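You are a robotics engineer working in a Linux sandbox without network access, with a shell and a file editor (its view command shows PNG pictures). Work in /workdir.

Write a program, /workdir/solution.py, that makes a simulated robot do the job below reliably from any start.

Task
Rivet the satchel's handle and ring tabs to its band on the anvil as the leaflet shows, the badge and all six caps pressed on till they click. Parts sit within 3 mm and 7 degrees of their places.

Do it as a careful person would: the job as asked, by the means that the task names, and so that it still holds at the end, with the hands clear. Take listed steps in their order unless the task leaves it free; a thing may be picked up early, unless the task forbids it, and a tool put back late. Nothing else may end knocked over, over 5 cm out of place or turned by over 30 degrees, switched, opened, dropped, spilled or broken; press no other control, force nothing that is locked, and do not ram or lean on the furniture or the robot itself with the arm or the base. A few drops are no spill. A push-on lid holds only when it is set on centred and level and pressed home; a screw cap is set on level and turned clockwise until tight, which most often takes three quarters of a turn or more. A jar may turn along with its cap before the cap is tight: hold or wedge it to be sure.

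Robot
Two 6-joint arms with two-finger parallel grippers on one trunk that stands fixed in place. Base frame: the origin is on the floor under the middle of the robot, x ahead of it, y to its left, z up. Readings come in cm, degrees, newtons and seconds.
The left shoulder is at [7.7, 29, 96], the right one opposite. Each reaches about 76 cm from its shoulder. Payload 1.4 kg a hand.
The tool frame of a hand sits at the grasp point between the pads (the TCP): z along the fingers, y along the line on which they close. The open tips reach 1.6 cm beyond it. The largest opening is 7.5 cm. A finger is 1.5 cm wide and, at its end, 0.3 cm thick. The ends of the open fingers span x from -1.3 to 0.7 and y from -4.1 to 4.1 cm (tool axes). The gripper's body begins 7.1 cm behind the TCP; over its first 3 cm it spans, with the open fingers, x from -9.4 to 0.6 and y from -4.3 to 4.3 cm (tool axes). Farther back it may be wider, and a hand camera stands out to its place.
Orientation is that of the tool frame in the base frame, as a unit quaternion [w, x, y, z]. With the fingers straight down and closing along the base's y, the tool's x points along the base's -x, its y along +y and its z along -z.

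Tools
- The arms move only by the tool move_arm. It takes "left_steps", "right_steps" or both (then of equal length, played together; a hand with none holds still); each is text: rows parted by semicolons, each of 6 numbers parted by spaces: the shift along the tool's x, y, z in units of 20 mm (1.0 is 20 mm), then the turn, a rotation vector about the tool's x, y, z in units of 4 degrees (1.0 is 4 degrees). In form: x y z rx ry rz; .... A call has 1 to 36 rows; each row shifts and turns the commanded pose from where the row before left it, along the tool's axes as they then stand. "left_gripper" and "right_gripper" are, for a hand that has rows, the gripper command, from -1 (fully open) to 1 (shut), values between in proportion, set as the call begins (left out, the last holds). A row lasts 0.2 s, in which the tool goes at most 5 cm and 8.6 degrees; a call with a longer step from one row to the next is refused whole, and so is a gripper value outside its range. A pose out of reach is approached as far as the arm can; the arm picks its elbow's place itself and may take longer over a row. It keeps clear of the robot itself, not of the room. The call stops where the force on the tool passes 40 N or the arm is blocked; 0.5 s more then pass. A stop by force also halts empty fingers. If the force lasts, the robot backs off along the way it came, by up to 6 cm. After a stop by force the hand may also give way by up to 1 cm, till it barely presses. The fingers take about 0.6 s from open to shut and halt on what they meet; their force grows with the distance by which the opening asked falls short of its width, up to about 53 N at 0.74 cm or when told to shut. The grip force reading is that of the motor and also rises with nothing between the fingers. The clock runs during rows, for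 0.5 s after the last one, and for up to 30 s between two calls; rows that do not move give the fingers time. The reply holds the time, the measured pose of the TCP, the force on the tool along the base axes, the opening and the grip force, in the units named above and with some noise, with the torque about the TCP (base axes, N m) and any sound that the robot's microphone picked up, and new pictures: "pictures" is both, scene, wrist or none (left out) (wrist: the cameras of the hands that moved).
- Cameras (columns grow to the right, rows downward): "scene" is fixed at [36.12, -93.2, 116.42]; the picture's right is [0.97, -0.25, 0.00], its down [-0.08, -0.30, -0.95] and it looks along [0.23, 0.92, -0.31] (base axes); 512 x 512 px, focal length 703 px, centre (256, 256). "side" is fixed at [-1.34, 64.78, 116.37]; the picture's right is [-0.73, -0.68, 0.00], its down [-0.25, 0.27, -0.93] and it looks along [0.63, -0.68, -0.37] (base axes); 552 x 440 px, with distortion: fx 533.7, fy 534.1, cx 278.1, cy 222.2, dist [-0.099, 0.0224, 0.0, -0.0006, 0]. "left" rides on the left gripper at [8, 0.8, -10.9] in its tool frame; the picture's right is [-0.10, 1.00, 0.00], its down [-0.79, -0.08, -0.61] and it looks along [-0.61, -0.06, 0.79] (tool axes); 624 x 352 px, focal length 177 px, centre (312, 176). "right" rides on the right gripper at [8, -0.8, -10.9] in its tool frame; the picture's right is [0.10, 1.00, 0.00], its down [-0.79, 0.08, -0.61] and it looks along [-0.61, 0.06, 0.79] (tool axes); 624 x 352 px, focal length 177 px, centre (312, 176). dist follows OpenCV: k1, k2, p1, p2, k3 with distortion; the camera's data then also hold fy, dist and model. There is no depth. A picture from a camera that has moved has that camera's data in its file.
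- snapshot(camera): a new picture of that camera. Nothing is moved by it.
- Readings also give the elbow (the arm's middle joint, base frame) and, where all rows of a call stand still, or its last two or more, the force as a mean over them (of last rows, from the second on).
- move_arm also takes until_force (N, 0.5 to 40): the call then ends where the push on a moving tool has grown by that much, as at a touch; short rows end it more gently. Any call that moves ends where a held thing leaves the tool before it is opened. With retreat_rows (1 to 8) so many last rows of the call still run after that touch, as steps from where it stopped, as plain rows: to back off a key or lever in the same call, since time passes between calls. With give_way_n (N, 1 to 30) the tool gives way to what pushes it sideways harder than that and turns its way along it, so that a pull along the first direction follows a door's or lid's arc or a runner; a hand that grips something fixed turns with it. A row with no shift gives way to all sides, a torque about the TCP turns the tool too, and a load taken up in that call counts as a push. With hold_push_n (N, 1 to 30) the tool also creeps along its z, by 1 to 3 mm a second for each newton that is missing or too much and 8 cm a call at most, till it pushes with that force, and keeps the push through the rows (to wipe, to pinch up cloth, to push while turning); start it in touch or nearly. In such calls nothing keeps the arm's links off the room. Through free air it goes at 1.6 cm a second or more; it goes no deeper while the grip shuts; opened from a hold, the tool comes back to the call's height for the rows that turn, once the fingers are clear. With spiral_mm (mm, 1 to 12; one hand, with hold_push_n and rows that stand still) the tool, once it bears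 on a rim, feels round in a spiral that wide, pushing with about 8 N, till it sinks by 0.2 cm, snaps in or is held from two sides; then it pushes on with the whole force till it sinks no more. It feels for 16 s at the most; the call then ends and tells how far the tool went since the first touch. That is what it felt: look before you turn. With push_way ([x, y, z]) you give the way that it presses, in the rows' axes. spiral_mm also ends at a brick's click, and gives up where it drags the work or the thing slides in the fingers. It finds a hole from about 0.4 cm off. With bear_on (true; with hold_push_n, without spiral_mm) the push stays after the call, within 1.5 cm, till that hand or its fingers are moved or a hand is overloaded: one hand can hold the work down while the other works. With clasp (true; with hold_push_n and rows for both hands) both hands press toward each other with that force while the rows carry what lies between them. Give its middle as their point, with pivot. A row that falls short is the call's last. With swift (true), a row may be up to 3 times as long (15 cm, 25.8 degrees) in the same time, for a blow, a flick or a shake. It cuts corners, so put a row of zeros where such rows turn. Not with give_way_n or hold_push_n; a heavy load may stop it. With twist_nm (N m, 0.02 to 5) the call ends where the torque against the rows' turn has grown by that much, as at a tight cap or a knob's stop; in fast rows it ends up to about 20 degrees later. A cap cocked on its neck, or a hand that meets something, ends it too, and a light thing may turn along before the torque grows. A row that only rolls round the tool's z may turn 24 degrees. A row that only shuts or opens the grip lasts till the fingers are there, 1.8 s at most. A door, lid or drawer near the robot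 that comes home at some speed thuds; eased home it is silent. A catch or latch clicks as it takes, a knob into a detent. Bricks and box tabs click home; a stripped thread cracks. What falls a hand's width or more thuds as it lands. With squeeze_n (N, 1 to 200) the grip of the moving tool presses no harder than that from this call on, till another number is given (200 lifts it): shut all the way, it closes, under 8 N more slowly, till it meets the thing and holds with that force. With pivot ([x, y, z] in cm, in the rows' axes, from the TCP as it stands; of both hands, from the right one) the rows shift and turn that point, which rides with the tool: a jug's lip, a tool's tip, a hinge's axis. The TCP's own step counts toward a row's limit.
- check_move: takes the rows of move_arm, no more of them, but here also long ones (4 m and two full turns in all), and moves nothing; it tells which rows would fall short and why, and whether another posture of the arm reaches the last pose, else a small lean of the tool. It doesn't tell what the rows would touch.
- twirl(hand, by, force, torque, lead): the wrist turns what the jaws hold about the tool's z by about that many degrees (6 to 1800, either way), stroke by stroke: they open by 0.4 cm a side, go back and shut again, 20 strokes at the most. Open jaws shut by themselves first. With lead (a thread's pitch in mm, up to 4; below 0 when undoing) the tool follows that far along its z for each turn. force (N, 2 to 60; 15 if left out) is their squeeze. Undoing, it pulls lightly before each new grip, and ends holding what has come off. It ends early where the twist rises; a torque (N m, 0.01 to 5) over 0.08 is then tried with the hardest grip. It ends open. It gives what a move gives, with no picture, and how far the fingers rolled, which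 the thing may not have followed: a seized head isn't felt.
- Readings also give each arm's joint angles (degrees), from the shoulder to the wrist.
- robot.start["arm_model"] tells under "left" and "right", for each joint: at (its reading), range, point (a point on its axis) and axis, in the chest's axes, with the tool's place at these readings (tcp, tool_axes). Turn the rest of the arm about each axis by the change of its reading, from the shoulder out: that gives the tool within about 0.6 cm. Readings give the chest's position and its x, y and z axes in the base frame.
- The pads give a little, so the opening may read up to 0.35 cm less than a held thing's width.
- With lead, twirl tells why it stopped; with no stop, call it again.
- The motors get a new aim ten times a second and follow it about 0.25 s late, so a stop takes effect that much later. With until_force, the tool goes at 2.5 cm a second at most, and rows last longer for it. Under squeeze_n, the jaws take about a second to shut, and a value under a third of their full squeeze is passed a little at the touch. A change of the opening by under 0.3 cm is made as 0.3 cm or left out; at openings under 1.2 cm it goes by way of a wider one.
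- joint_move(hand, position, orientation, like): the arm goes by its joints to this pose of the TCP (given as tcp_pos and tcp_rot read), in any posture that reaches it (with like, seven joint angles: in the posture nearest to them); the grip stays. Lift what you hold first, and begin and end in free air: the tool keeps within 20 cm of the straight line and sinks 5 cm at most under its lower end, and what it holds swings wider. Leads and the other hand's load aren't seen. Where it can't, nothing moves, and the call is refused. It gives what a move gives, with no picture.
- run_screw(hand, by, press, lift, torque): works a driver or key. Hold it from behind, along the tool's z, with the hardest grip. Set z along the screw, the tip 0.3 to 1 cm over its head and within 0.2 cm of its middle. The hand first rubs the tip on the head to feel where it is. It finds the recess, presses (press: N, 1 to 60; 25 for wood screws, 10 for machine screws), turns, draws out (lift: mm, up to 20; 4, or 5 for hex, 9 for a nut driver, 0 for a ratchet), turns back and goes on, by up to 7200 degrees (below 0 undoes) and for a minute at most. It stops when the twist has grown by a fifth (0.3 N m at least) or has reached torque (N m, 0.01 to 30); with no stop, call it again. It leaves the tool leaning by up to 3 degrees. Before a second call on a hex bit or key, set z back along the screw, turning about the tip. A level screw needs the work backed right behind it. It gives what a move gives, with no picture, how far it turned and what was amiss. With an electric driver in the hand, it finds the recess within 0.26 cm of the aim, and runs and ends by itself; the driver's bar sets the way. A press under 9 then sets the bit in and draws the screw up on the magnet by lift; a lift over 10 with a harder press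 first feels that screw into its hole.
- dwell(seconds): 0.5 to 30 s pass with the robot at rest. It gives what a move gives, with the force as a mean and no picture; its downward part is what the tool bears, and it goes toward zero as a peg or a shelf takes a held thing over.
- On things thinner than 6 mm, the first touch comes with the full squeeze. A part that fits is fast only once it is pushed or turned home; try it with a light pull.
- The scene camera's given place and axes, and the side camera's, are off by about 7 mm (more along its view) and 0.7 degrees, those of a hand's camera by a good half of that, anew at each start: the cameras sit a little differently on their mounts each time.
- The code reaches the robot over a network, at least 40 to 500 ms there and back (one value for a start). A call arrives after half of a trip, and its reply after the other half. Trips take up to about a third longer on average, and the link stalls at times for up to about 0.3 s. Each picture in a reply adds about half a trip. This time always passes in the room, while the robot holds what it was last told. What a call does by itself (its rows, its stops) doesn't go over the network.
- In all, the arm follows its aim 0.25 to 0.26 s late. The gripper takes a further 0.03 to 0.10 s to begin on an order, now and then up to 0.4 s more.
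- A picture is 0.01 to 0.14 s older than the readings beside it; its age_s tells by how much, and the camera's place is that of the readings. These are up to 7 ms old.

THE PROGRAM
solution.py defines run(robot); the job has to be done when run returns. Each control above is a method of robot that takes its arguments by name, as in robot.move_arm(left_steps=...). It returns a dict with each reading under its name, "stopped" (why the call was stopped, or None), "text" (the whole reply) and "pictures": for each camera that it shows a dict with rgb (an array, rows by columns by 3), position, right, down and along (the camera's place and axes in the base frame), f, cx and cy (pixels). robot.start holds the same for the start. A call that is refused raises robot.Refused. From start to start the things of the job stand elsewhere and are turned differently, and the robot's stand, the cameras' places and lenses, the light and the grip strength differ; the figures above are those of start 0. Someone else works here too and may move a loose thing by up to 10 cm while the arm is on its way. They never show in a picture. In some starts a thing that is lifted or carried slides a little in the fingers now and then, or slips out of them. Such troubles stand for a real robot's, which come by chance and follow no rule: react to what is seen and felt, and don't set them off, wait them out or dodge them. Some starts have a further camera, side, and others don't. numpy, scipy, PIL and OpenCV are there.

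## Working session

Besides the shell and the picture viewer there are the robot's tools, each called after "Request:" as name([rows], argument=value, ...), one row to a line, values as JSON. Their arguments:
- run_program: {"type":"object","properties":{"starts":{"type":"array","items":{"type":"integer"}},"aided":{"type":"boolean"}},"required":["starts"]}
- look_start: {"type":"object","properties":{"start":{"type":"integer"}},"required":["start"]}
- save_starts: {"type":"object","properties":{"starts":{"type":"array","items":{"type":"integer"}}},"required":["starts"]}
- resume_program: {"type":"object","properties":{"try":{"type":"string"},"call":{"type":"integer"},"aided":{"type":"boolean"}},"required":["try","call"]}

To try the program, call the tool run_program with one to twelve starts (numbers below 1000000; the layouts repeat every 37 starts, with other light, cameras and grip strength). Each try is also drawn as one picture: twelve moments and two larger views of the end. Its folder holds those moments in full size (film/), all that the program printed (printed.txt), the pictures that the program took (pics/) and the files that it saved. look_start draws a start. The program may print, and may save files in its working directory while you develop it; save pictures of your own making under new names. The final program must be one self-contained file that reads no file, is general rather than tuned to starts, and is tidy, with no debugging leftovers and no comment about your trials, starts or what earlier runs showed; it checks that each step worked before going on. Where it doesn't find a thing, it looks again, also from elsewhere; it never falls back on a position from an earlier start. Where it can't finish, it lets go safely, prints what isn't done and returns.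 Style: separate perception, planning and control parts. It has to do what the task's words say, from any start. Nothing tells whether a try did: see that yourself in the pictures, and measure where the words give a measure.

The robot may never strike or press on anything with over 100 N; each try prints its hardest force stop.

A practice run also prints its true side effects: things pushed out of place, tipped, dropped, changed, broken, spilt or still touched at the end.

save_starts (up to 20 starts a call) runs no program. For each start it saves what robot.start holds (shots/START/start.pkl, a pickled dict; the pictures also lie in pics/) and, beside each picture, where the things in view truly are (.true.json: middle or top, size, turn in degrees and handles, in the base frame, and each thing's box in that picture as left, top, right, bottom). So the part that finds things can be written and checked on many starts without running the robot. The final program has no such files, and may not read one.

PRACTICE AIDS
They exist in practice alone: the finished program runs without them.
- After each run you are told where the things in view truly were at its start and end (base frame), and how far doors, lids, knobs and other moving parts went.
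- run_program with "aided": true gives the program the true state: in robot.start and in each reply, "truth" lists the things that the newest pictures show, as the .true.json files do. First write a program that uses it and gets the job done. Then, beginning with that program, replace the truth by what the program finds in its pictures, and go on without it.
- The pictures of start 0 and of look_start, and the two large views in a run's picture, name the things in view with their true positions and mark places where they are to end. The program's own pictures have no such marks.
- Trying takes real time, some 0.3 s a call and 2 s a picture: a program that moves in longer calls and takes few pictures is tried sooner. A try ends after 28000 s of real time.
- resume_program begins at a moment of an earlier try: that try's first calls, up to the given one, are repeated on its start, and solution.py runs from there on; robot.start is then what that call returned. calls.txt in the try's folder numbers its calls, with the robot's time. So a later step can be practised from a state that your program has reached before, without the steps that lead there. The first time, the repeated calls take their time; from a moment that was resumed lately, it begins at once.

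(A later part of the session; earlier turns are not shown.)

```bash
cd /workdir && cat src/10_geometry.py src/20_camera.py
```

```text
"""Rivets a satchel's handle and ring tabs to its band on the anvil.

The file has four parts: geometry, perception, planning and control; the job at the end ties
them together. Lengths are in cm, angles in degrees, and poses are 4 x 4 matrices.
"""
import itertools

import cv2
import numpy as np
from scipy.spatial import ConvexHull
from scipy.spatial.transform import Rotation

# =============================================================================================
# Geometry
# =============================================================================================

X, Y, Z = np.eye(3)


def norm(v):
    return np.linalg.norm(v, axis=-1)


def unit(v):
    return v / np.maximum(norm(v), 1e-12)[..., None]


def wrap(angle, period=360.0):
    return (angle + period / 2) % period - period / 2


def heading(v):
    return np.degrees(np.arctan2(v[1], v[0]))


def angle_between(a, b):
    return np.degrees(np.arctan2(norm(np.cross(a, b)), np.dot(a, b)))


def pose(place=(0, 0, 0), turn=(0, 0, 0)):
    """The pose with this origin and this rotation vector."""
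    matrix = np.eye(4)
    matrix[:3, :3] = cv2.Rodrigues(np.radians(np.asarray(turn, float)))[0]
    matrix[:3, 3] = place
    return matrix


def frame(place, x, y, z):
    matrix = np.eye(4)
    matrix[:3] = np.column_stack([x, y, z, place])
    return matrix


def inverse(matrix):
    result = np.eye(4)
    result[:3, :3] = matrix[:3, :3].T
    result[:3, 3] = -matrix[:3, 3] @ matrix[:3, :3]
    return result


def apply(matrix, points):
    return np.asarray(points) @ matrix[:3, :3].T + matrix[:3, 3]


def turn_of(matrix):
    return Rotation.from_matrix(matrix[..., :3, :3]).as_rotvec(degrees=True)


def shifted(matrix, shift):
    return pose(shift) @ matrix


def nudged(matrix, twist):
    """The pose shifted by twist[:3] and turned about its own origin by twist[3:], in outer axes."""
    result = pose(turn=twist[3:]) @ matrix
    result[:3, 3] = matrix[:3, 3] + twist[:3]
    return result


def twist_between(start, end):
    """The twist that nudges start to end."""
    return np.r_[end[:3, 3] - start[:3, 3], turn_of(end @ inverse(start))]


def pointing(place, yaw, tilt=0.0, lean=0.0):
    """A tool pose with the fingers down, tilted towards the heading yaw and leaning sideways."""
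    return (pose(place, yaw * Z) @ pose(turn=(180 - tilt) * Y) @ pose(turn=lean * X))


class Kinematics:
    """The joints of one arm, as its readings describe them."""

    LIMITS = np.array([[-148, 173], [-88, 118], [14, 175], [-88, 88], [2, 178], [-118, 118]])
    SHOULDER, UPPER_ARM, FOREARM, WRIST, FLANGE = 2.0, 26.4, (24.5, 6.0), 7.4, (4.4, 16.63)

    def __init__(self, hand, chest):
        self.sign = 1 if hand == "right" else -1
        self.base = np.asarray(chest) + [6.0, -30.0 * self.sign, 0]

    def chain(self, joints):
        """The tool's pose, and each joint's axis and a point on it."""
        links = [((0, 0, 0), self.sign * Z, 0), (self.SHOULDER * X, Y, 0),
                 (self.UPPER_ARM * Z, Y, 90), ((self.FOREARM[0], 0, self.FOREARM[1]), Y, 90),
                 (-self.WRIST * Z, -self.sign * X, 90), ((0, 0, 0), -self.sign * Z, 0)]
        link, axes, points = pose(self.base), [], []
        for (offset, axis, zero), angle in zip(links, joints):
            link = link @ pose(offset, axis * (angle - zero))
            axes.append(link[:3, :3] @ axis)
            points.append(link[:3, 3])
        tool = link @ pose((-self.FLANGE[0], 0, -self.FLANGE[1]), 180 * Y)
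        return tool, np.array(axes), np.array(points)

    def tool(self, joints):
        return self.chain(joints)[0]

    def joints(self, tool):
        """The joint angles for a tool pose; with the arm stretched out if it is too far."""
        x, _, z, place = tool[:3].T
        wrist = place - self.FLANGE[0] * x - self.FLANGE[1] * z - self.base
        swing = np.arctan2(wrist[1], wrist[0])
        out = np.array([np.cos(swing), np.sin(swing), 0])
        pitch = np.arctan2(z @ out, z[2]) % (2 * np.pi)
        lean = np.arcsin(np.clip(z[1] * out[0] - z[0] * out[1], -1, 1))
        back = np.cos(pitch) * out - np.sin(pitch) * Z
        roll = np.arctan2(np.linalg.det([back, x, z]), back @ x)
        u = wrist @ out - self.SHOULDER - self.WRIST * np.sin(pitch)
        v = wrist[2] - self.WRIST * np.cos(pitch)
        a, b = self.UPPER_ARM, np.hypot(*self.FOREARM)
        bend = np.arccos(np.clip((u * u + v * v - a * a - b * b) / (2 * a * b), -1, 1))
        lift = np.arctan2(u, v) - np.arctan2(b * np.sin(bend), a + b * np.cos(bend))
        elbow = bend + np.arctan2(self.FOREARM[1], self.FOREARM[0])
        return np.degrees([self.sign * swing, lift, elbow, pitch - lift - elbow,
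                           np.pi / 2 - self.sign * lean, self.sign * roll])

    def margin(self, joints):
        """How far the nearest joint is from its limit."""
        return min(np.min(joints - self.LIMITS[:, 0]), np.min(self.LIMITS[:, 1] - joints))

    def loads(self, joints):
        """The torque of the arm's own weight on each joint, in N m."""
        tool, axes, points = self.chain(joints)
        masses = np.array([0, 1.2, 1.0, 0.45, 0.4, 0.7])
        centres = np.array([points[0], points[1:3].mean(0), points[2:4].mean(0), points[3],
                            points[4], points[4] + 7 * tool[:3, 2]])
        beyond = np.triu(np.ones((6, 6))) * masses
        levers = beyond @ centres - beyond.sum(1)[:, None] * points
        return 0.0981 * (axes[:, 1] * levers[:, 0] - axes[:, 0] * levers[:, 1])


# =============================================================================================
# Perception
# =============================================================================================

TABLE = 74.0
FINGER_END = 1.6


class Eye:
    """The camera of one hand, and what is known of how its true pose differs from the read one.

    The differences are joint offsets, the joints' sag under the arm's weight, the camera's seat
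    on its mount, and a shift of the whole arm.
    """

    SPREAD = np.r_[0.4, 0.8, 0.7, 2, 1.5, 2.5, 0.04, 0.07, 0.3, 0.5, [0.08] * 3, [0.2] * 3, 1, 0.4, 0.4]
    SAG = np.array([0.06, 0.08, 0.3, 0.7])  # degrees per N m

    def __init__(self, hand, start):
        self.hand = hand
        self.kinematics = Kinematics(hand, start["chest position"])
        self.read_mount = inverse(read_tool(start, hand)) @ read_camera(start["pictures"][hand])
        self.grip = inverse(self.read_mount)  # the pose of the fingers in the camera's axes
        self.errors = np.zeros(len(self.SPREAD))
        self.white = None

    def bend(self, joints):
        """How far the true joint angles are from the read ones."""
        sag = (self.SAG + self.errors[6:10]) * self.kinematics.loads(joints)[1:5]
        return self.errors[:6] + np.r_[0, sag, 0]

    def seat(self):
        return inverse(self.grip) @ pose(self.errors[10:13], self.errors[13:16])

    def camera(self, joints, slack=0):
        """The true camera pose, and how it is nudged by each joint and by each of the errors."""
        tool, axes, points = self.kinematics.chain(joints + self.bend(joints) + slack)
        camera = tool @ self.seat()
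        by_joint = np.c_[np.radians(np.cross(axes, camera[:3, 3] - points)), axes].T
        by_sag = by_joint[:, 1:5] * self.kinematics.loads(joints)[1:5]
        by_errors = np.c_[by_joint, by_sag, np.kron(np.eye(2), camera[:3, :3]), np.eye(6, 3)]
        return shifted(camera, self.errors[16:]), by_joint, by_errors

    def fingers(self, joints):
        """The true pose of the fingers at these joint readings."""
        tool = self.kinematics.tool(joints + self.bend(joints))
        return shifted(tool @ self.seat() @ self.grip, self.errors[16:])

    def joints_for(self, fingers):
        """The joint readings at which the fingers truly have this pose."""
        tool = shifted(fingers, -self.errors[16:]) @ inverse(self.seat() @ self.grip)
        true = self.kinematics.joints(tool)
        return true - self.bend(true - self.errors[:6])


def read_tool(reply, hand):
    turn = Rotation.from_quat(np.roll(reply[hand + "_tcp_rot"], -1))
    return pose(reply[hand + "_tcp_pos"], turn.as_rotvec(degrees=True))


def read_camera(picture):
    axes = np.column_stack([picture["right"], picture["down"], picture["along"]])
    return pose(picture["position"], turn_of(axes))


def hull(points):
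    return cv2.convexHull(np.asarray(points, np.float32), returnPoints=False)[:, 0]


def fill(mask, outline, value=1):
    corners = np.round(np.clip(outline, -2000, 2000) * 16).astype(np.int32)
    cv2.fillConvexPoly(mask, corners[hull(outline)], value, shift=4)


def finger_solids(opening):
    """The two fingers in the tool frame, each as a stack of convex pieces."""
    # height above the tip, x of the slanted edge, y of the inner and of the outer face
    sections = [(0, -0.52, 0.0, 0.27), (2.64, -2.77, 0.07, 0.75), (5, -5.03, 0.27, 1.74),
                (5.8, -9.4, 0.3, 2.1), (8.7, -9.4, 0.3, 2.5)]
    return [np.array([(x, side * (opening / 2 + y), FINGER_END - height)
                      for height, edge, *faces in pair for x in (edge, 0.7) for y in faces])
            for pair in zip(sections, sections[1:]) for side in (-1, 1)]


class View:
    """One picture of a hand camera, white-balanced on the table."""

    SLACK = np.array([0.1, 0.04, 0.06, 0.06, 0.07, 0.07])  # play of the joints

    def __init__(self, eye, reply):
        picture = reply["pictures"][eye.hand]
        self.eye = eye
        self.focal = picture["f"]
        self.centre = np.array([picture["cx"], picture["cy"]]) - 0.5
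        self.opening = reply[eye.hand + "_grip_width"]
        self.joints = eye.kinematics.joints(read_camera(picture) @ inverse(eye.read_mount))
        self.slack = np.zeros(6)
        self.update()
        self.raw, self.channels = picture["rgb"], {}
        self.clear = self.beside_gripper()
        self.white = self.table_colour()

    def update(self):
        self.camera, self.by_slack, self.by_errors = self.eye.camera(self.joints, self.slack)

    @property
    def fingers(self):
        return self.camera @ self.eye.grip

    def pixels(self, seen):
        """The pixels of points given in the camera's axes."""
        return seen[..., :2] / np.maximum(seen[..., 2:], 0.5) * self.focal + self.centre

    def project(self, points):
        return self.pixels(apply(inverse(self.camera), points))

    def rays(self, pixels):
        flat = (np.asarray(pixels) - self.centre) / self.focal
        return np.concatenate([flat, np.ones_like(flat[..., :1])], -1) @ self.camera[:3, :3].T

    def on_level(self, pixels, level):
        """The points at this height that the pixels show."""
        rays = self.rays(pixels)
        depth = (level - self.camera[2, 3]) / np.minimum(rays[..., 2:], -1e-3)
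        return self.camera[:3, 3] + rays * depth

    def scale(self, points):
        """Pixels per cm at these points."""
        return self.focal / np.maximum((points - self.camera[:3, 3]) @ self.camera[:3, 2], 0.5)

    def beside_gripper(self, margin=2):
        mask = np.zeros(self.raw.shape[:2], np.uint8)
        body = np.array(list(itertools.product((-9.4, 0.7), (-4.6, 4.6), (-6.8, -10.0))))
        for solid in finger_solids(self.opening) + [body]:
            fill(mask, self.pixels(apply(self.eye.grip, solid)))
        return 1 - cv2.dilate(mask, np.ones((2 * margin + 1,) * 2, np.uint8))

    def table_colour(self):
        """The commonest greyish colour where the table should be."""
        rows, columns = np.nonzero(self.clear[::4, ::4])
        spots = self.on_level(np.c_[columns, rows] * 4.0, TABLE)
        colours = self.raw[rows * 4, columns * 4].astype(np.float32) + 1
        tint = np.log(colours[:, 2] / colours[:, 0])
        keep = ((abs(spots[:, 0] - 45) < 22) & (abs(spots[:, 1] - 5) < 35) & (abs(tint - 0.12) < 0.2)
                & (colours[:, 1] > 55))
        if keep.sum() < 50:
            return np.full(3, 130, np.float32) if self.eye.white is None else self.eye.white
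        self.eye.white = np.median(colours[keep], 0)
        return self.eye.white

    def channel(self, name):
        """The picture as "rgb", "grey", "red" or "gold"; the table is 1 or 0, brown is below 0."""
        if name not in self.channels:
            image = self.raw.astype(np.float32) / self.white
            red, green, blue = image.transpose(2, 0, 1)
            if name == "grey":
                image = (red + green + blue) / 3
            elif name == "red":
                image = (red - green) / (red + green + 0.15)
            elif name == "gold":
                image = 2 * ((green - blue) / (green + blue + 0.15) - 1.2 * self.channel("red"))
            self.channels[name] = image
        return self.channels[name]

    def shows(self, points):
        return sample(self.clear, self.project(points), cv2.INTER_NEAREST) > 0


def sample(image, pixels, method=cv2.INTER_LINEAR):
    """The image's values at pixels of any array shape; zero outside it."""
    flat = np.asarray(pixels, np.float32).reshape(-1, 2)
    padded = np.resize(flat, (len(flat) // 512 + 1, 512, 2)) if len(flat) else np.zeros((1, 1, 2), np.float32)
    values = cv2.remap(image, padded, None, method).reshape(-1, *image.shape[2:])
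    return values[:len(flat)].reshape(np.shape(pixels)[:-1] + image.shape[2:])


class Body:
    """A rigid thing: its shape, its pose, and how far that may be from a first guess."""

    def __init__(self, shape, guess, spread=(0,) * 6):
        self.shape = shape
        self.pose = guess.copy()
        self.holder = None  # the eye of the hand that holds it; the pose is then in the tool frame
        self.expect(spread)

    def expect(self, spread):
        self.guess, self.spread = self.pose.copy(), np.maximum(spread, 1e-4)

    @property
    def place(self):
        return self.pose[:3, 3]


class Sighting:
    """Where points of a body were found in a view, each measured along one picture direction."""

    def __init__(self, view, body, points, directions, pixels, noise):
        self.view, self.body, self.points, self.directions = view, body, points, directions
        self.offsets = np.sum(directions * pixels, 1)
        self.noise = np.broadcast_to(noise, len(points))

    def linearise(self):
        """The misfit in pixels and its slopes by nudges of the camera and of the body."""
        view, body = self.view, self.body
        outer = view.fingers if body.holder is view.eye else np.eye(4)
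        world = apply(outer @ body.pose, self.points)
        seen = apply(inverse(view.camera), world)
        misfit = np.sum(self.directions * view.pixels(seen), 1) - self.offsets
        depth = np.maximum(seen[:, 2:], 0.5)
        along = -np.sum(self.directions * seen[:, :2], 1, keepdims=True) / depth
        slope = (np.c_[self.directions, along] * view.focal / depth) @ view.camera[:3, :3].T
        by_camera = -np.c_[slope, np.radians(np.cross(world - view.camera[:3, 3], slope))]
        slope = slope @ outer[:3, :3]
        by_body = np.c_[slope, np.radians(np.cross(self.points @ body.pose[:3, :3].T, slope))]
        return misfit, by_camera * (body.holder is not view.eye), by_body


def adjust(sightings, bodies=(), views=(), eyes=(), tolerance=1.0, rounds=2):
    """Moves the given bodies, views and eyes to fit the sightings; returns the covariances."""
    slots, size = {}, 0
    for item in (*bodies, *views, *eyes):
        width = len(Eye.SPREAD) if item in eyes else 6
        slots[item], size = np.arange(size, size + width), size + width
    for _ in range(rounds):
        weights = np.concatenate([b.spread for b in bodies] + [View.SLACK] * len(views)
                                 + [Eye.SPREAD] * len(eyes)) ** -2.0
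        gradient = weights * np.concatenate([twist_between(b.guess, b.pose) for b in bodies]
                                            + [v.slack for v in views] + [e.errors for e in eyes])
        normal = np.diag(weights)
        for sighting in sightings:
            view = sighting.view
            misfit, by_camera, by_body = sighting.linearise()
            blocks = [(slots[item], slope) for item, slope in (
                (sighting.body, by_body), (view, by_camera @ view.by_slack),
                (view.eye, by_camera @ view.by_errors)) if item in slots]
            if blocks:
                index, slope = np.concatenate([b[0] for b in blocks]), np.hstack([b[1] for b in blocks])
                weight = sighting.noise ** -2.0 / (1 + (misfit / tolerance) ** 2)
                normal[np.ix_(index, index)] += slope.T @ (slope * weight[:, None])
                gradient[index] += slope.T @ (weight * misfit)
        covariance = np.linalg.inv(normal)
        step = -covariance @ gradient
        for body in bodies:
            body.pose = nudged(body.pose, step[slots[body]])
        for eye in eyes:
            eye.errors = eye.errors + step[slots[eye]]
        for view in views:
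            view.slack = view.slack + step[slots[view]]
            view.update()
    return {item: covariance[np.ix_(slot, slot)] for item, slot in slots.items()}


def gold_spots(view):
    """The middles of the gold patches that are about as big as a post or a cap."""
    gold = cv2.GaussianBlur(view.channel("gold"), (0, 0), 0.9)
    count, labels, boxes, _ = cv2.connectedComponentsWithStats((gold > 0.14).astype(np.uint8))
    spots = []
    for label in range(1, count):
        left, top, width, height, area = boxes[label]
        if area < 5 or max(width, height) > 60 or min(left, top) < 2:
            continue
        window = np.s_[top - 2:top + height + 2, left - 2:left + width + 2]
        if view.clear[window].shape != (height + 4, width + 4) or not view.clear[window].all():
            continue
        patch = gold[window] * (labels[window] == label)
        weight = np.clip(patch / patch.max() * 2.5 - 0.5, 0, 1)
        rows, columns = np.indices(weight.shape)
        pixel = np.array([np.sum(weight * columns), np.sum(weight * rows)]) / weight.sum()
        pixel += [left - 2, top - 2]
        place = view.on_level(pixel, TABLE + 0.5)
        area = weight.sum() / view.scale(place) ** 2 / norm(view.rays(pixel))
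        if patch.max() > 0.2 and 0.35 < area < 2.0 and 12 < place[0] < 82 and abs(place[1]) < 60:
            spots.append(pixel)
    return np.reshape(spots, (-1, 2))


def match_patterns(seen, known, reach):
    """Pairs points of two plane patterns that differ by a small shift, turn and scale."""
    seen, known = seen[:, 0] + 1j * seen[:, 1], known[:, 0] + 1j * known[:, 1]
    best, pairs = 0, []
    for a, b in zip(*np.nonzero(abs(seen[:, None] - known) < reach)):
        for scale, turn in itertools.product((0.92, 1, 1.08), np.radians(np.linspace(-1.2, 1.2, 7) * reach)):
            gaps = abs(((seen - seen[a]) * scale * np.exp(1j * turn) + known[b])[:, None] - known)
            score = np.exp(-(gaps.min(1) / 1.2) ** 2).sum()
            if score > best:
                best = score
                pairs = [(i, j) for i, j in enumerate(gaps.argmin(1))
                         if gaps[i, j] < 1.5 and gaps[:, j].argmin() == i]
    return pairs if len(pairs) >= 3 else []


def calibrate_on_spots(views):
    """Finds the eyes' errors from how the small gold parts line up between views."""
    def sight(view, body, pixel):
        return Sighting(view, body, np.zeros((2, 3)), np.eye(2), np.array([pixel] * 2), 0.5)

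    marks, sightings, done = [], [], []
    for view in views:
        view.update()
        pixels = gold_spots(view)
        known = sum(other.eye is view.eye for other in done)
        done.append(view)
        eyes = list({other.eye: 0 for other in done})
        pairs = []
        if marks and len(pixels):
            pairs = match_patterns(view.on_level(pixels, TABLE + 0.5), np.array([m.place for m in marks]),
                                   8.0 if known < 2 else 3.0)
        if pairs:
            adjust(sightings + [sight(view, marks[j], pixels[i]) for i, j in pairs], marks, done, eyes, 4.0, 4)
        for pixel in pixels:
            gaps = [norm(view.project(mark.place) - pixel) for mark in marks]
            if not gaps or min(gaps) > 3 + 0.4 * view.scale(view.on_level(pixel, TABLE)):
                marks.append(Body(None, pose(view.on_level(pixel, TABLE + 0.45)), (5, 5, 0.3, 0, 0, 0)))
                gaps.append(0)
            sightings.append(sight(view, marks[np.argmin(gaps)], pixel))
        adjust(sightings, marks, done, eyes, 1.0, 2)
    adjust(sightings, marks, done, eyes, 0.7, 4)
    return marks, sightings
```

```bash
cd /workdir && cat src/21_shapes.py src/22_parts.py src/23_find.py src/24_scene.py src/40_arm.py
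```

```text
class Piece:
    """A convex piece of a shape. Its look names a channel and whether it is high (1), low (-1)
    or just different (0) inside the outline; a piece with no look only hides things."""

    def __init__(self, corners, look=None, solid=True):
        self.corners, self.look = np.array(corners, float), look
        self.planes = np.unique(ConvexHull(self.corners).equations.round(6), axis=0) if solid else None

    def crossed(self, origin, points, margin):
        """How far along each sight line (1 is at the point) it enters the piece; inf if never."""
        gap = -(self.planes[:, :3] @ origin + self.planes[:, 3] - margin)
        rate = (points - origin) @ self.planes[:, :3].T
        share = gap / np.where(abs(rate) < 1e-9, 1e-9, rate)
        enter = np.where(rate <= -1e-9, share, 0).max(1)
        return np.where(enter < np.where(rate > -1e-9, share, np.inf).min(1), enter, np.inf)


def prism(outline, *levels):
    return np.vstack([np.c_[outline, np.full(len(outline), level)] for level in levels])


def circle(radius, x=0.0, y=0.0, count=16):
    angles = np.arange(count) * 2 * np.pi / count
    return np.c_[np.cos(angles), np.sin(angles)] * radius + [x, y]


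def rectangle(half_length, half_width, corner=0.0):
    signs = np.array([(1, 1), (-1, 1), (-1, -1), (1, -1)])
    centres = signs * [half_length - corner, half_width - corner]
    return np.vstack([circle(corner, *centre, count=16 if corner else 1) for centre in centres])


def turned(*profile):
    """The corners of a round piece, from (radius, height) pairs."""
    return np.vstack([prism(circle(radius), level) for radius, level in profile])


def outer_frame(view, body):
    return view.fingers @ body.pose if body.holder is view.eye else body.pose


def hidden(view, points, blockers, margin=0.0):
    """Which of the points lie behind one of the bodies."""
    result, origin = np.zeros(len(points), bool), view.camera[:3, 3]
    for blocker in blockers:
        if blocker.holder in (None, view.eye):
            inward = inverse(outer_frame(view, blocker))
            start, ends = apply(inward, origin), apply(inward, points)
            miss = norm(np.cross(unit(ends - start), blocker.shape.middle - start))
            if miss.min() < blocker.shape.radius + margin:
                for piece in blocker.shape.solids:
                    result |= piece.crossed(start, ends, margin) < 1
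    return result


def outline_samples(view, body, blockers=(), spacing=2.0):
    """Yields each look with the visible points of its outlines, their pixels and outward normals."""
    placed = outer_frame(view, body)
    to_camera = inverse(view.camera) @ placed
    origin = inverse(to_camera)[:3, 3]
    margin = 1.0 / view.scale(placed[:3, 3])
    blockers = [blocker for blocker in blockers if blocker is not body]
    for piece in body.shape.pieces:
        seen = apply(to_camera, piece.corners)
        if piece.look is None or seen[:, 2].min() < 1.5:
            continue
        order = hull(view.pixels(seen))
        corners, seen = piece.corners[order], seen[order]
        sides = np.roll(view.pixels(seen), -1, 0) - view.pixels(seen)
        lengths = np.maximum(norm(sides), 1e-6)
        count = int(np.clip(lengths.sum() / spacing, 10, 700))
        run = (np.arange(count) + 0.5) / count * lengths.sum()
        side = np.searchsorted(np.cumsum(lengths), run)
        after = (side + 1) % len(corners)
        share = 1 - (np.cumsum(lengths)[side] - run) / lengths[side]
        share = share * seen[side, 2] / (share * seen[side, 2] + (1 - share) * seen[after, 2])
        points = corners[side] + share[:, None] * (corners[after] - corners[side])
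        normals = unit(sides[side])[:, ::-1] * [1, -1]
        pixels = view.pixels(apply(to_camera, points))
        keep = np.all([sample(view.clear, pixels + step * normals, cv2.INTER_NEAREST) for step in (-2, 2)], 0)
        for other in body.shape.solids:
            if other is not piece and keep.any():
                if other.look == piece.look and piece.planes is not None:
                    keep &= np.isinf(other.crossed(origin, points, 0.5 * margin))
                else:
                    keep &= other.crossed(origin, points, -0.02) > 0.995
        if keep.any():
            nearer = points + 0.4 * unit(origin - points)
            keep &= ~hidden(view, apply(placed, nearer), blockers, min(margin, 0.12))
        if keep.any():
            yield piece.look, points[keep], pixels[keep], normals[keep]


def trace(view, body, reach=2.0, blockers=(), noise=0.6):
    """Finds the body's outlines within about reach pixels of where its pose puts them."""
    steps = np.arange(-np.ceil(reach + 2.5), np.ceil(reach + 2.5) + 0.1, 0.5)
    found, tried = [], 0
    for (name, sign), points, pixels, normals in outline_samples(view, body, blockers):
        spots = pixels[:, None] + steps[:, None] * normals[:, None]
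        sideways = normals[:, None, ::-1] * [0.7, -0.7]
        profile = sum(sample(view.channel(name), spots + k * sideways) for k in (-1, 0, 1)) / 3
        change = profile[:, :-3] - profile[:, 3:]
        change = np.maximum(sign * change, 0) if sign else norm(change) / np.sqrt(3)
        offsets = (steps[:-3] + steps[3:]) / 2
        peak = np.argmax(change * np.exp(-0.5 * (offsets / reach) ** 2) * (abs(offsets) <= reach + 0.5), 1)
        near = abs(offsets - offsets[peak, None]) <= 1.6
        strength = np.max(change * near, 1)
        weight = np.maximum(change - 0.5 * strength[:, None], 0) * near + 1e-9
        shift = weight @ offsets / weight.sum(1)
        good = strength > 0.04
        tried += len(points)
        found.append((points[good], normals[good], (pixels + shift[:, None] * normals)[good],
                      noise * np.hypot(1, 0.08 / strength[good])))
    if not found:
        found = [(np.zeros((0, 3)), np.zeros((0, 2)), np.zeros((0, 2)), np.zeros(0))]
    sighting = Sighting(view, body, *map(np.concatenate, zip(*found)))
    sighting.tried = tried
    return sighting


LIGHT, DARK, GOLD, RED, GREEN, ANY = ("grey", 1), ("grey", -1), ("gold", 1), ("red", 1), ("red", -1), ("rgb", 0)


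class Shape:
    """The convex pieces of a kind of thing, in its own frame."""

    def __init__(self, name, pieces):
        self.name, self.pieces = name, pieces
        self.solids = [piece for piece in pieces if piece.planes is not None]
        self.corners = np.vstack([piece.corners for piece in pieces])
        self.middle = (self.corners.min(0) + self.corners.max(0)) / 2
        self.radius = norm(self.corners - self.middle).max()


def holes(places, radius, level, look):
    return [Piece(prism(circle(radius, x), level), look, solid=False) for x in places]


def tube(path, widths, depths, look):
    """A bent tube along a path in the x-z plane; widths are across that plane."""
    normals = unit(np.gradient(path, axis=0, edge_order=2)) @ [[0, 0, 1], [-1, 0, 0]]
    rings = [(x, 0, z) + circle(1, count=12) @ [width * Y, depth * normal]
             for (x, z), normal, width, depth in zip(path, normals, widths, depths)]
    return [Piece(np.vstack(pair), look) for pair in zip(rings, rings[1:])]


def make_anvil(d):
    return Shape("anvil", [
        Piece(prism(rectangle(d[0], d[1], 0.1), 0, d[2]), DARK),
        Piece(prism(rectangle(d[3], d[4]), d[2], d[5])),
        Piece(prism(rectangle(d[3], d[4], 0.15), d[5]), LIGHT, solid=False),
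        *(Piece(prism(circle(0.36, x, y), d[8]), LIGHT, solid=False) for x in (-d[6], d[6]) for y in (-d[7], d[7]))])


def make_strip(d):
    return Shape("strip", [Piece(prism(rectangle(d[0], d[1], d[2]), 0, 0.15), ANY),
                           *holes(np.r_[d[3:6], -d[3:6]], d[6], 0.15, ANY)])


def make_band(d):
    return Shape("band", [Piece(prism(rectangle(d[0], d[1], d[2]), 0, 0.3), RED),
                          *holes(np.r_[d[3:6], -d[3:6]], d[6], 0.3, DARK), *holes((-d[7], d[7]), d[8], 0.3, DARK)])


def make_rack(d):
    return Shape("rack", [Piece(prism(rectangle(d[0], d[1]), 0, d[2]), RED),
                          *(Piece(prism(rectangle(d[3], d[4]) + (x, 0), d[2], 2.0), ANY) for x in (-d[5], d[5]))])


def make_handle(d):
    run = np.linspace(-1, 1, 15)
    swell = np.cos(run * np.pi / 2)
    path = np.c_[d[7] * run + d[8] * np.sin(run * np.pi), d[9] + (d[10] - d[9]) * swell]
    feet = [Piece(prism(rectangle((d[0] - d[1]) / 2, d[2], 0.6) + (side * (d[0] + d[1]) / 2, 0), 0, d[3]), DARK) for side in (-1, 1)]
    return Shape("handle", [*feet, *holes(np.r_[d[4:6], -d[4:6]], d[6], d[3], ANY),
                            *tube(path, d[11] + (d[12] - d[11]) * swell, d[13] + (d[14] - d[13]) * swell, DARK)])


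def make_tab(d):
    bow = np.radians(np.linspace(0, 180, 9))
    path = np.vstack([(d[7], d[8]), np.c_[d[7] * np.cos(bow), d[9] + d[10] * np.sin(bow)], (-d[7], d[8])])
    ring = [Piece(apply(pose(d[6] * X, 90 * Z), piece.corners), GOLD) for piece in tube(path, [d[11]] * 11, [d[11]] * 11, GOLD)]
    roll = apply(pose((d[4], 0, d[5]), 90 * X), prism(circle(d[5]), -d[1], d[1]))
    return Shape("ring tab", [Piece(prism(rectangle((d[0] + 1.6) / 2, d[1], 0.4) + ((1.6 - d[0]) / 2, 0), 0, d[2]), DARK),
                              *holes([0], d[3], d[2], ANY), Piece(roll, DARK), *ring])


def make_badge(d):
    oval = circle(1, count=24) * d[:2]
    return Shape("badge", [Piece(np.vstack([prism(oval, 0, d[2]), prism(oval * d[3], d[4])]), GOLD),
                           Piece(prism(circle(1, count=4) * d[5:7], d[7]), GREEN, solid=False)])


def make_stand(d):
    return Shape("badge stand", [Piece(prism(rectangle(d[0], d[1]), 0, d[2]), RED), Piece(prism(rectangle(0.6, 0.5), d[2], 1.6))])


def make_post(d):
    return Shape("post", [Piece(turned((d[0], 0), (d[0], d[1])), GOLD), Piece(turned((d[2], 0.05), (d[2], d[3]), (d[4], d[5])), GOLD)])


def make_cap(d):
    return Shape("cap", [Piece(turned((d[0], 0), (d[0], d[1]), (d[2], 0.8), (0.3, d[3] - 0.04), (0.05, d[3])), GOLD)])


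DIMS = dict(anvil=[14.87, 3.19, 0.6, 14.09, 1.12, 2.5, 13.6, 2.2, 0.9], strip=[13.4, 1.39, 0.6, 7.5, 9.6, 12.1, 0.285],
            band=[14.2, 2.03, 1.05, 7.5, 9.6, 12.1, 0.28, 1.1, 0.2], rack=[8.9, 6.5, 0.55, 0.45, 6.2, 5.55],
            handle=[10.58, 5.6, 1.17, 0.35, 7.5, 9.6, 0.28, 6.26, 0.49, 0.0, 4.46, 0.47, 0.86, 0.48, 0.86],
            tab=[0.92, 1.0, 0.34, 0.28, 1.58, 0.43, 1.58, 1.33, 0.41, 1.53, 1.3, 0.17],
            badge=[1.96, 0.88, 0.34, 0.73, 0.66, 1.05, 0.45, 0.5], stand=[2.41, 1.81, 0.37],
            post=[0.53, 0.13, 0.18, 1.36, 0.11, 1.5], cap=[0.57, 0.65, 0.48, 0.93])
ANVIL_PLATE, ANVIL_TOP, BLOCK_TOP, RACK_TOP, STAND_TOP = 0.8, 2.5, 1.2, 2.0, 1.6
ANVIL, STRIP, BAND, RACK, HANDLE, TAB, BADGE, STAND, POST, CAP = (globals()["make_" + k](np.array(v)) for k, v in DIMS.items())
BLOCK = Shape("rivet block", [Piece(prism(rectangle(6, 8, 0.2), 0, BLOCK_TOP), RED)])


def ramp(values, low, high):
    return np.clip((values - low) / (high - low), 0, 1)


# How much each pixel of a view looks like a material, from 0 to 1.
MATERIALS = {
    "light": lambda c: ramp(c("grey"), 0, 1.1),
    "gold": lambda c: ramp(c("gold"), 0.08, 0.3),
    "brown": lambda c: ramp(c("gold"), -0.04, -0.15) * ramp(c("grey"), 0.75, 0.55) * ramp(c("red"), 0.03, 0.1),
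    "orange": lambda c: ramp(c("red"), 0.16, 0.22) * ramp(c("grey"), 0.45, 0.65),
    "wood": lambda c: ramp(abs(c("red") - 0.13), 0.1, 0.04) * ramp(c("gold"), -0.15, -0.05),
    "green": lambda c: ramp(c("red"), 0.0, -0.12) * ramp(c("gold"), 0.05, 0.2),
    "grey": lambda c: ramp(abs(c("red")), 0.07, 0.03) * ramp(c("grey"), 0.5, 0.75),
}


class Plan:
    """Looks down on the table: the views are laid out on a level, in cells of a fixed size."""

    def __init__(self, views, cell=0.25, low=(16, -46), high=(82, 60)):
        self.views, self.cell, self.mosaics = views, cell, {}
        self.grid = np.stack(np.meshgrid(*(np.arange(a, b, cell) for a, b in zip(low, high))), -1)

    def mosaic(self, material, height):
        """How much each cell looks like the material; near views count most."""
        if (material, height) not in self.mosaics:
            points = np.dstack([self.grid, np.full(self.grid.shape[:2], TABLE + height)])
            total = weights = 0
            for view in self.views:
                pixels = view.project(points)
                weight = sample(view.clear, pixels, cv2.INTER_NEAREST) * norm(points - view.camera[:3, 3]) ** -3.0
                total = total + weight * sample(MATERIALS[material](view.channel), pixels)
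                weights = weights + weight
            self.mosaics[material, height] = (total / np.maximum(weights, 1e-9)).astype(np.float32)
        return self.mosaics[material, height]

    def kernel(self, yaw, inside, reach):
        """A patch turned by yaw that averages over the cells where inside(along, across) holds."""
        ticks = np.arange(-int(reach / self.cell), int(reach / self.cell) + 1) * self.cell
        turned = (ticks + 1j * ticks[:, None]) * np.exp(-1j * np.radians(yaw))
        patch = inside(turned.real, turned.imag).astype(np.float32)
        return patch / patch.sum()

    def search(self, terms, yaws, reach, height=0.0, count=1):
        """The best (score, pose) pairs for a pattern of (weight, material, height, inside) terms."""
        scores = np.array([sum(weight * cv2.filter2D(self.mosaic(material, level), -1, self.kernel(yaw, inside, reach),
                                                     borderType=cv2.BORDER_REPLICATE)
                               for weight, material, level, inside in terms) for yaw in yaws])
        best, found = scores.max(0), []
        for _ in range(count):
            cell = np.unravel_index(best.argmax(), best.shape)
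            found.append((best[cell], pose((*self.grid[cell], TABLE + height), yaws[scores[:, *cell].argmax()] * Z)))
            best[norm(self.grid - self.grid[cell]) < 2.5] = -np.inf
        return found


def box(half_length, half_width, x=0.0, y=0.0):
    return lambda along, across: (abs(along - x) < half_length) & (abs(across - y) < half_width)


def rim(inner, outer):
    return lambda along, across: box(*outer)(along, across) & ~box(*inner)(along, across)


def mirrored(inside):
    return lambda along, across: inside(abs(along), abs(across))


# What each kind of thing looks like from above: terms, yaws, reach and height for Plan.search.
PATTERNS = {
    ANVIL: ([(0.5, "light", 2.6, box(13.5, 0.9)), (-2, "light", 0.8, rim((14.2, 1.3), (15, 2.9))),
             (1, "light", 0.8, rim((15.3, 3.3), (16.3, 4.3)))], np.arange(46, 135, 2), 17, 0),
    BLOCK: ([(1, "wood", 1.2, box(5.8, 7.8)), (-1, "wood", 1.2, rim((6.3, 8.3), (8, 10)))], np.arange(0, 180, 3), 13, 0),
    BAND: ([(1, "orange", 2.3, box(14, 1.8)), (-1, "orange", 2.3, rim((14.4, 2.2), (15.6, 3.2)))],
           np.arange(-90, 90, 2), 16, RACK_TOP),
    HANDLE: ([(0.7, "brown", 0.3, mirrored(box(2.2, 1.0, 8.2))), (0.3, "brown", 4.6, box(2, 0.6)),
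              (-0.7, "brown", 0.3, mirrored(lambda a, b: (a > 7) & rim((10.9, 1.5), (11.8, 2.4))(a, b)))],
             np.arange(0, 180, 3), 12.5, 0),
    TAB: ([(0.6, "brown", 0.3, box(0.9, 0.9, 0.1)), (0.3, "gold", 2.7, box(0.2, 0.7, 1.6)),
           (0.3, "gold", 1.4, lambda a, b: box(0.2, 0.2, 1.6, 1.35)(a, abs(b))),
           (-0.6, "brown", 0.3, lambda a, b: (a < 0.8) & rim((1.2, 1.3), (1.8, 1.9))(a, b))], np.arange(0, 360, 10), 2.7, 0),
    BADGE: ([(0.5, "green", 2.15, box(0.55, 0.25)), (0.5, "gold", 2.0, mirrored(box(0.3, 0.35, 1.4))),
             (-0.5, "gold", 2.0, rim((2.1, 1.1), (2.5, 1.7)))], np.arange(0, 180, 7.5), 3.1, STAND_TOP),
}


def refine(body, views, blockers=(), reaches=(3, 2, 1.5)):
    """Fits the body's pose to its outlines; returns the share of them that was found in place."""
    for reach in reaches:
        sightings = [trace(view, body, reach, blockers) for view in views]
        body.covariance = adjust(sightings, [body], tolerance=reach / 2.5)[body]
    found = sum(np.sum(abs(sighting.linearise()[0]) < 1) for sighting in sightings)
    return found / max(sum(sighting.tried for sighting in sightings), 8)


def best_views(views, place, blockers, count, radius=0.55):
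    """The views that show most of a small thing at this place, and largest."""
    probes = place + radius * np.array([X, -X, Y, -Y, Z, 0 * Z])
    merits = [np.mean(view.shows(probes) & ~hidden(view, probes, blockers)) ** 3 * view.scale(place)
              if view.shows(place) else 0 for view in views]
    return [views[i] for i in np.argsort(merits)[::-1][:count] if merits[i] > 0.3 * max(merits)]


def gold_match(body, views):
    """How well a gold body's silhouette explains the gold round it, from 1 down."""
    misfit = total = 1e-6
    bores = []
    for view in views:
        middle = apply(body.pose, body.shape.middle)
        half = int(1.25 * view.scale(middle) * norm(view.rays(view.project(middle))) + 3)
        corner = np.round(view.project(middle)) - half
        drawn = np.zeros((8 * half, 8 * half), np.uint8)
        for piece in body.shape.solids:
            fill(drawn, (view.project(apply(body.pose, piece.corners)) - corner + 0.5) * 4 - 0.5, 255)
        drawn = cv2.resize(drawn.astype(np.float32) / 255, None, None, 0.25, 0.25, cv2.INTER_AREA)
        drawn = cv2.GaussianBlur(drawn, (0, 0), 0.8)
        pixels = np.dstack(np.meshgrid(*[np.arange(2 * half)] * 2)) + corner
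        usable = sample(view.clear, pixels) * (cv2.dilate(drawn, np.ones((5, 5))) > 0.02)
        gold = np.clip((sample(view.channel("gold"), pixels) - 0.05) / 0.38, 0, 1)
        misfit, total = misfit + np.sum(usable * (gold - drawn) ** 2), total + np.sum(usable * drawn ** 2)
        if body.shape is CAP and unit(view.camera[:3, 3] - body.place) @ body.pose[:3, 2] < -0.4:
            face = apply(body.pose, np.vstack([prism(circle(0.44), 0), prism(circle(0.06), 0)]))
            ring, bore = sample(view.channel("grey"), view.project(face)).reshape(2, -1).mean(1)
            bores.append(0.4 * ((ring - bore) / max(ring, 0.1) - 0.12))
    return 1 - misfit / total + np.sum(bores) / len(views)


# Each way that a post or cap can rest: the turn of its axis from upright, the height of its
# origin, and the point of its axis that looks like its middle.
RESTS = [(POST, 0, 0.0, 0.45), (POST, 106, 0.53, 0.5), (CAP, 0, 0.0, 0.45), (CAP, 90, 0.6, 0.45),
         (CAP, 180, 0.95, 0.45)]


def identify(place, level, views, blockers, rests=RESTS):
    """The post or cap, resting on this level, that best explains the gold at this place."""
    best = (-np.inf, None)
    for shape, tilt, height, middle in rests:
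        options = []
        for yaw in np.arange(0, 360, 22.5) if tilt % 180 else [0]:
            guess = pose(turn=yaw * Z) @ pose(turn=tilt * Y)
            guess[:3, 3] = *(place - middle * guess[:3, 2])[:2], level + height
            options.append(Body(shape, guess, (1, 1, 0.03, 0, 0, 20 * (tilt % 180 > 0))))
        body = max(options, key=lambda option: gold_match(option, views))
        refine(body, views, blockers, (2, 1.5, 1.5))
        best = max(best, (gold_match(body, views) - 0.015 * (tilt > 0), body), key=lambda pair: pair[0])
    return best


def level_at(place, supports):
    """The height of the top of whatever lies under this place."""
    level = TABLE
    for body in supports:
        inward = inverse(body.pose)
        for piece in body.shape.solids:
            start, end = apply(inward, [(*place[:2], TABLE + 10), (*place[:2], TABLE)])
            level = max(level, TABLE + 10 * (1 - piece.crossed(start, end[None], 0)[0]))
    return TABLE + ANVIL_PLATE if abs(level - TABLE - 0.58) < 0.05 else level


def find_rivets(views, supports, blockers, known=()):
    """All posts and caps that the views show, besides the known ones."""
    spots = [(view, pixel) for view in views for pixel in gold_spots(view)]
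    spots.sort(key=lambda spot: -spot[0].scale(spot[0].on_level(spot[1], TABLE)))
    found, tried = [], [apply(body.pose, body.shape.middle) for body in known]
    for view, pixel in spots:
        if any(norm(view.project(place) - pixel) < 0.7 * view.scale(place) for place in tried):
            continue
        best = (0.17, None, None, None)
        for level in TABLE + np.array([0, ANVIL_PLATE, BLOCK_TOP, ANVIL_TOP]):
            place = view.on_level(pixel, level + 0.45)
            if abs(level_at(place, supports) - level) < 0.2:
                seeing = best_views(views, place, blockers, 6)
                golds = [sample(other.channel("gold"), other.project(place)) for other in seeing]
                if len(seeing) > 1 and np.percentile(golds, 30) > best[0]:
                    best = (np.percentile(golds, 30), place, level, seeing)
        _, place, level, seeing = best
        if place is not None:
            place = triangulate(seeing, place)
            tried.append(place)
            score, body = identify(place, level, seeing, blockers)
            if score > 0.6 and all(norm(body.place - other.place) > 0.7 for other in (*found, *known)):
                body.score = score
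                found.append(body)
    return found


def triangulate(views, place):
    """Moves a place on its level to the middle of the gold that the views show round it."""
    ticks = np.linspace(-0.8, 0.8, 17)
    around = np.dstack([*np.meshgrid(ticks, ticks), np.zeros((17, 17))]).reshape(-1, 3)
    for _ in range(2):
        gold = np.mean([np.clip(sample(view.channel("gold"), view.project(place + around)), 0, 0.4)
                        for view in views], 0)
        weight = np.maximum(gold - 0.5 * gold.max(), 0) + 1e-9
        place = place + weight @ around / weight.sum()
    return place




def fit_fingers(eye, views):
    """Finds where the fingers are in the camera's axes, from their dark outlines."""
    fingers = Body(None, np.eye(4), [0.4] * 3 + [0.25] * 3)
    fingers.holder = eye
    for reach in (10, 6, 3, 2, 1.5):
        sightings = []
        for view in views:
            view.clear = np.ones_like(view.clear)
            fingers.shape = Shape("fingers", [Piece(solid, DARK) for solid in finger_solids(view.opening)[:4]])
            sightings.append(trace(view, fingers, reach))
            sightings[-1].noise = np.where(sightings[-1].points[:, 2] > -3, sightings[-1].noise, np.inf)
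        adjust(sightings, [fingers], tolerance=reach / 2.5)
    eye.grip = eye.grip @ fingers.pose
    for view in views:
        view.update()
        view.clear = view.beside_gripper()


# =============================================================================================
# Control
# =============================================================================================


class Arm:
    """Moves one arm. Targets are true poses of the fingers; the aim is what the motors are told."""

    FRICTION = np.array([0.15, 0.45, 0.45, 0.3, 0.25, 0.3])  # how far the joints trail their aim

    def __init__(self, robot, hand):
        self.robot, self.hand = robot, hand
        self.eye = Eye(hand, robot.start)
        self.kinematics = self.eye.kinematics
        self.drift = np.zeros(6)  # the slack of the joints in the latest pictures
        self.note(robot.start)
        self.aim = self.kinematics.tool(self.joints)

    def note(self, reply):
        self.reply = reply
        self.joints = self.kinematics.joints(read_tool(reply, self.hand))
        self.opening = reply[self.hand + "_grip_width"]
        self.force = np.array(reply.get(self.hand + "_mean force", reply[self.hand + "_ft_force"]))

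    @property
    def fingers(self):
        return self.eye.fingers(self.joints + self.drift)

    def command(self, target):
        return self.kinematics.tool(self.eye.joints_for(target) - self.drift)

    def row(self, aim):
        """The row that takes the aim there, rounded as the robot rounds it."""
        step = inverse(self.aim) @ aim
        shift, turn = step[:3, 3].round(2), turn_of(step).round(2)
        if max(norm(shift), norm(turn)) < 0.025:
            return "0 0 0 0 0 0"
        self.aim = self.aim @ pose(shift, turn)
        return " ".join("%g" % value for value in np.r_[shift / 2, turn / 4])

    def play(self, aims, opening=None, look=False, **options):
        """Plays the aims, one a row; tells whether all of them were played."""
        if opening is not None:
            options[self.hand + "_gripper"] = float(np.clip(1 - opening / 3.75, -1, 1))
        for first in range(0, len(aims), 36):
            if look and first + 36 >= len(aims):
                options["pictures"] = "wrist"
            options[self.hand + "_steps"] = ";".join(self.row(aim) for aim in aims[first:first + 36])
            self.note(self.robot.move_arm(**options))
            if self.reply["stopped"] or "out of reach" in self.reply["text"]:
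                self.aim = self.kinematics.tool(self.joints)
                return False
        return True

    def way(self, aim, start=None, pace=3.5):
        """Aims that lead there with all joints turning evenly; pace is in cm a row."""
        start = self.aim if start is None else start
        first, last = self.kinematics.joints(start), self.kinematics.joints(aim)
        twist = twist_between(start, aim)
        count = int(max(norm(twist[:3]) / pace, norm(twist[3:]) / 6.5, abs(last - first).max() / 6)) + 1
        return [self.kinematics.tool(first + (last - first) * (k + 1) / count) for k in range(count)]

    def line(self, aim, start=None, pace=1.0):
        """Aims that lead there in a straight line."""
        start = self.aim if start is None else start
        twist = twist_between(start, aim)
        count = int(max(norm(twist[:3]) / pace, norm(twist[3:]) / 5)) + 1
        return [nudged(start, twist * (k + 1) / count) for k in range(count)]

    def view(self):
        if self.hand not in self.reply["pictures"]:
            self.note(self.robot.snapshot(camera=self.hand))
        return View(self.eye, self.reply)

    def settle(self, target, tolerance=0.05, tries=5, axes=(1, 1, 1), turn=0.0):
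        """Creeps up on the target against the joints' friction; tells whether it got there."""
        for _ in range(tries):
            error = twist_between(self.fingers, target) * np.r_[axes, [turn] * 3]
            if norm(error[:3]) < tolerance:
                return True
            self.play([nudged(self.aim, 0.8 * error)] * 3)
        return False
```

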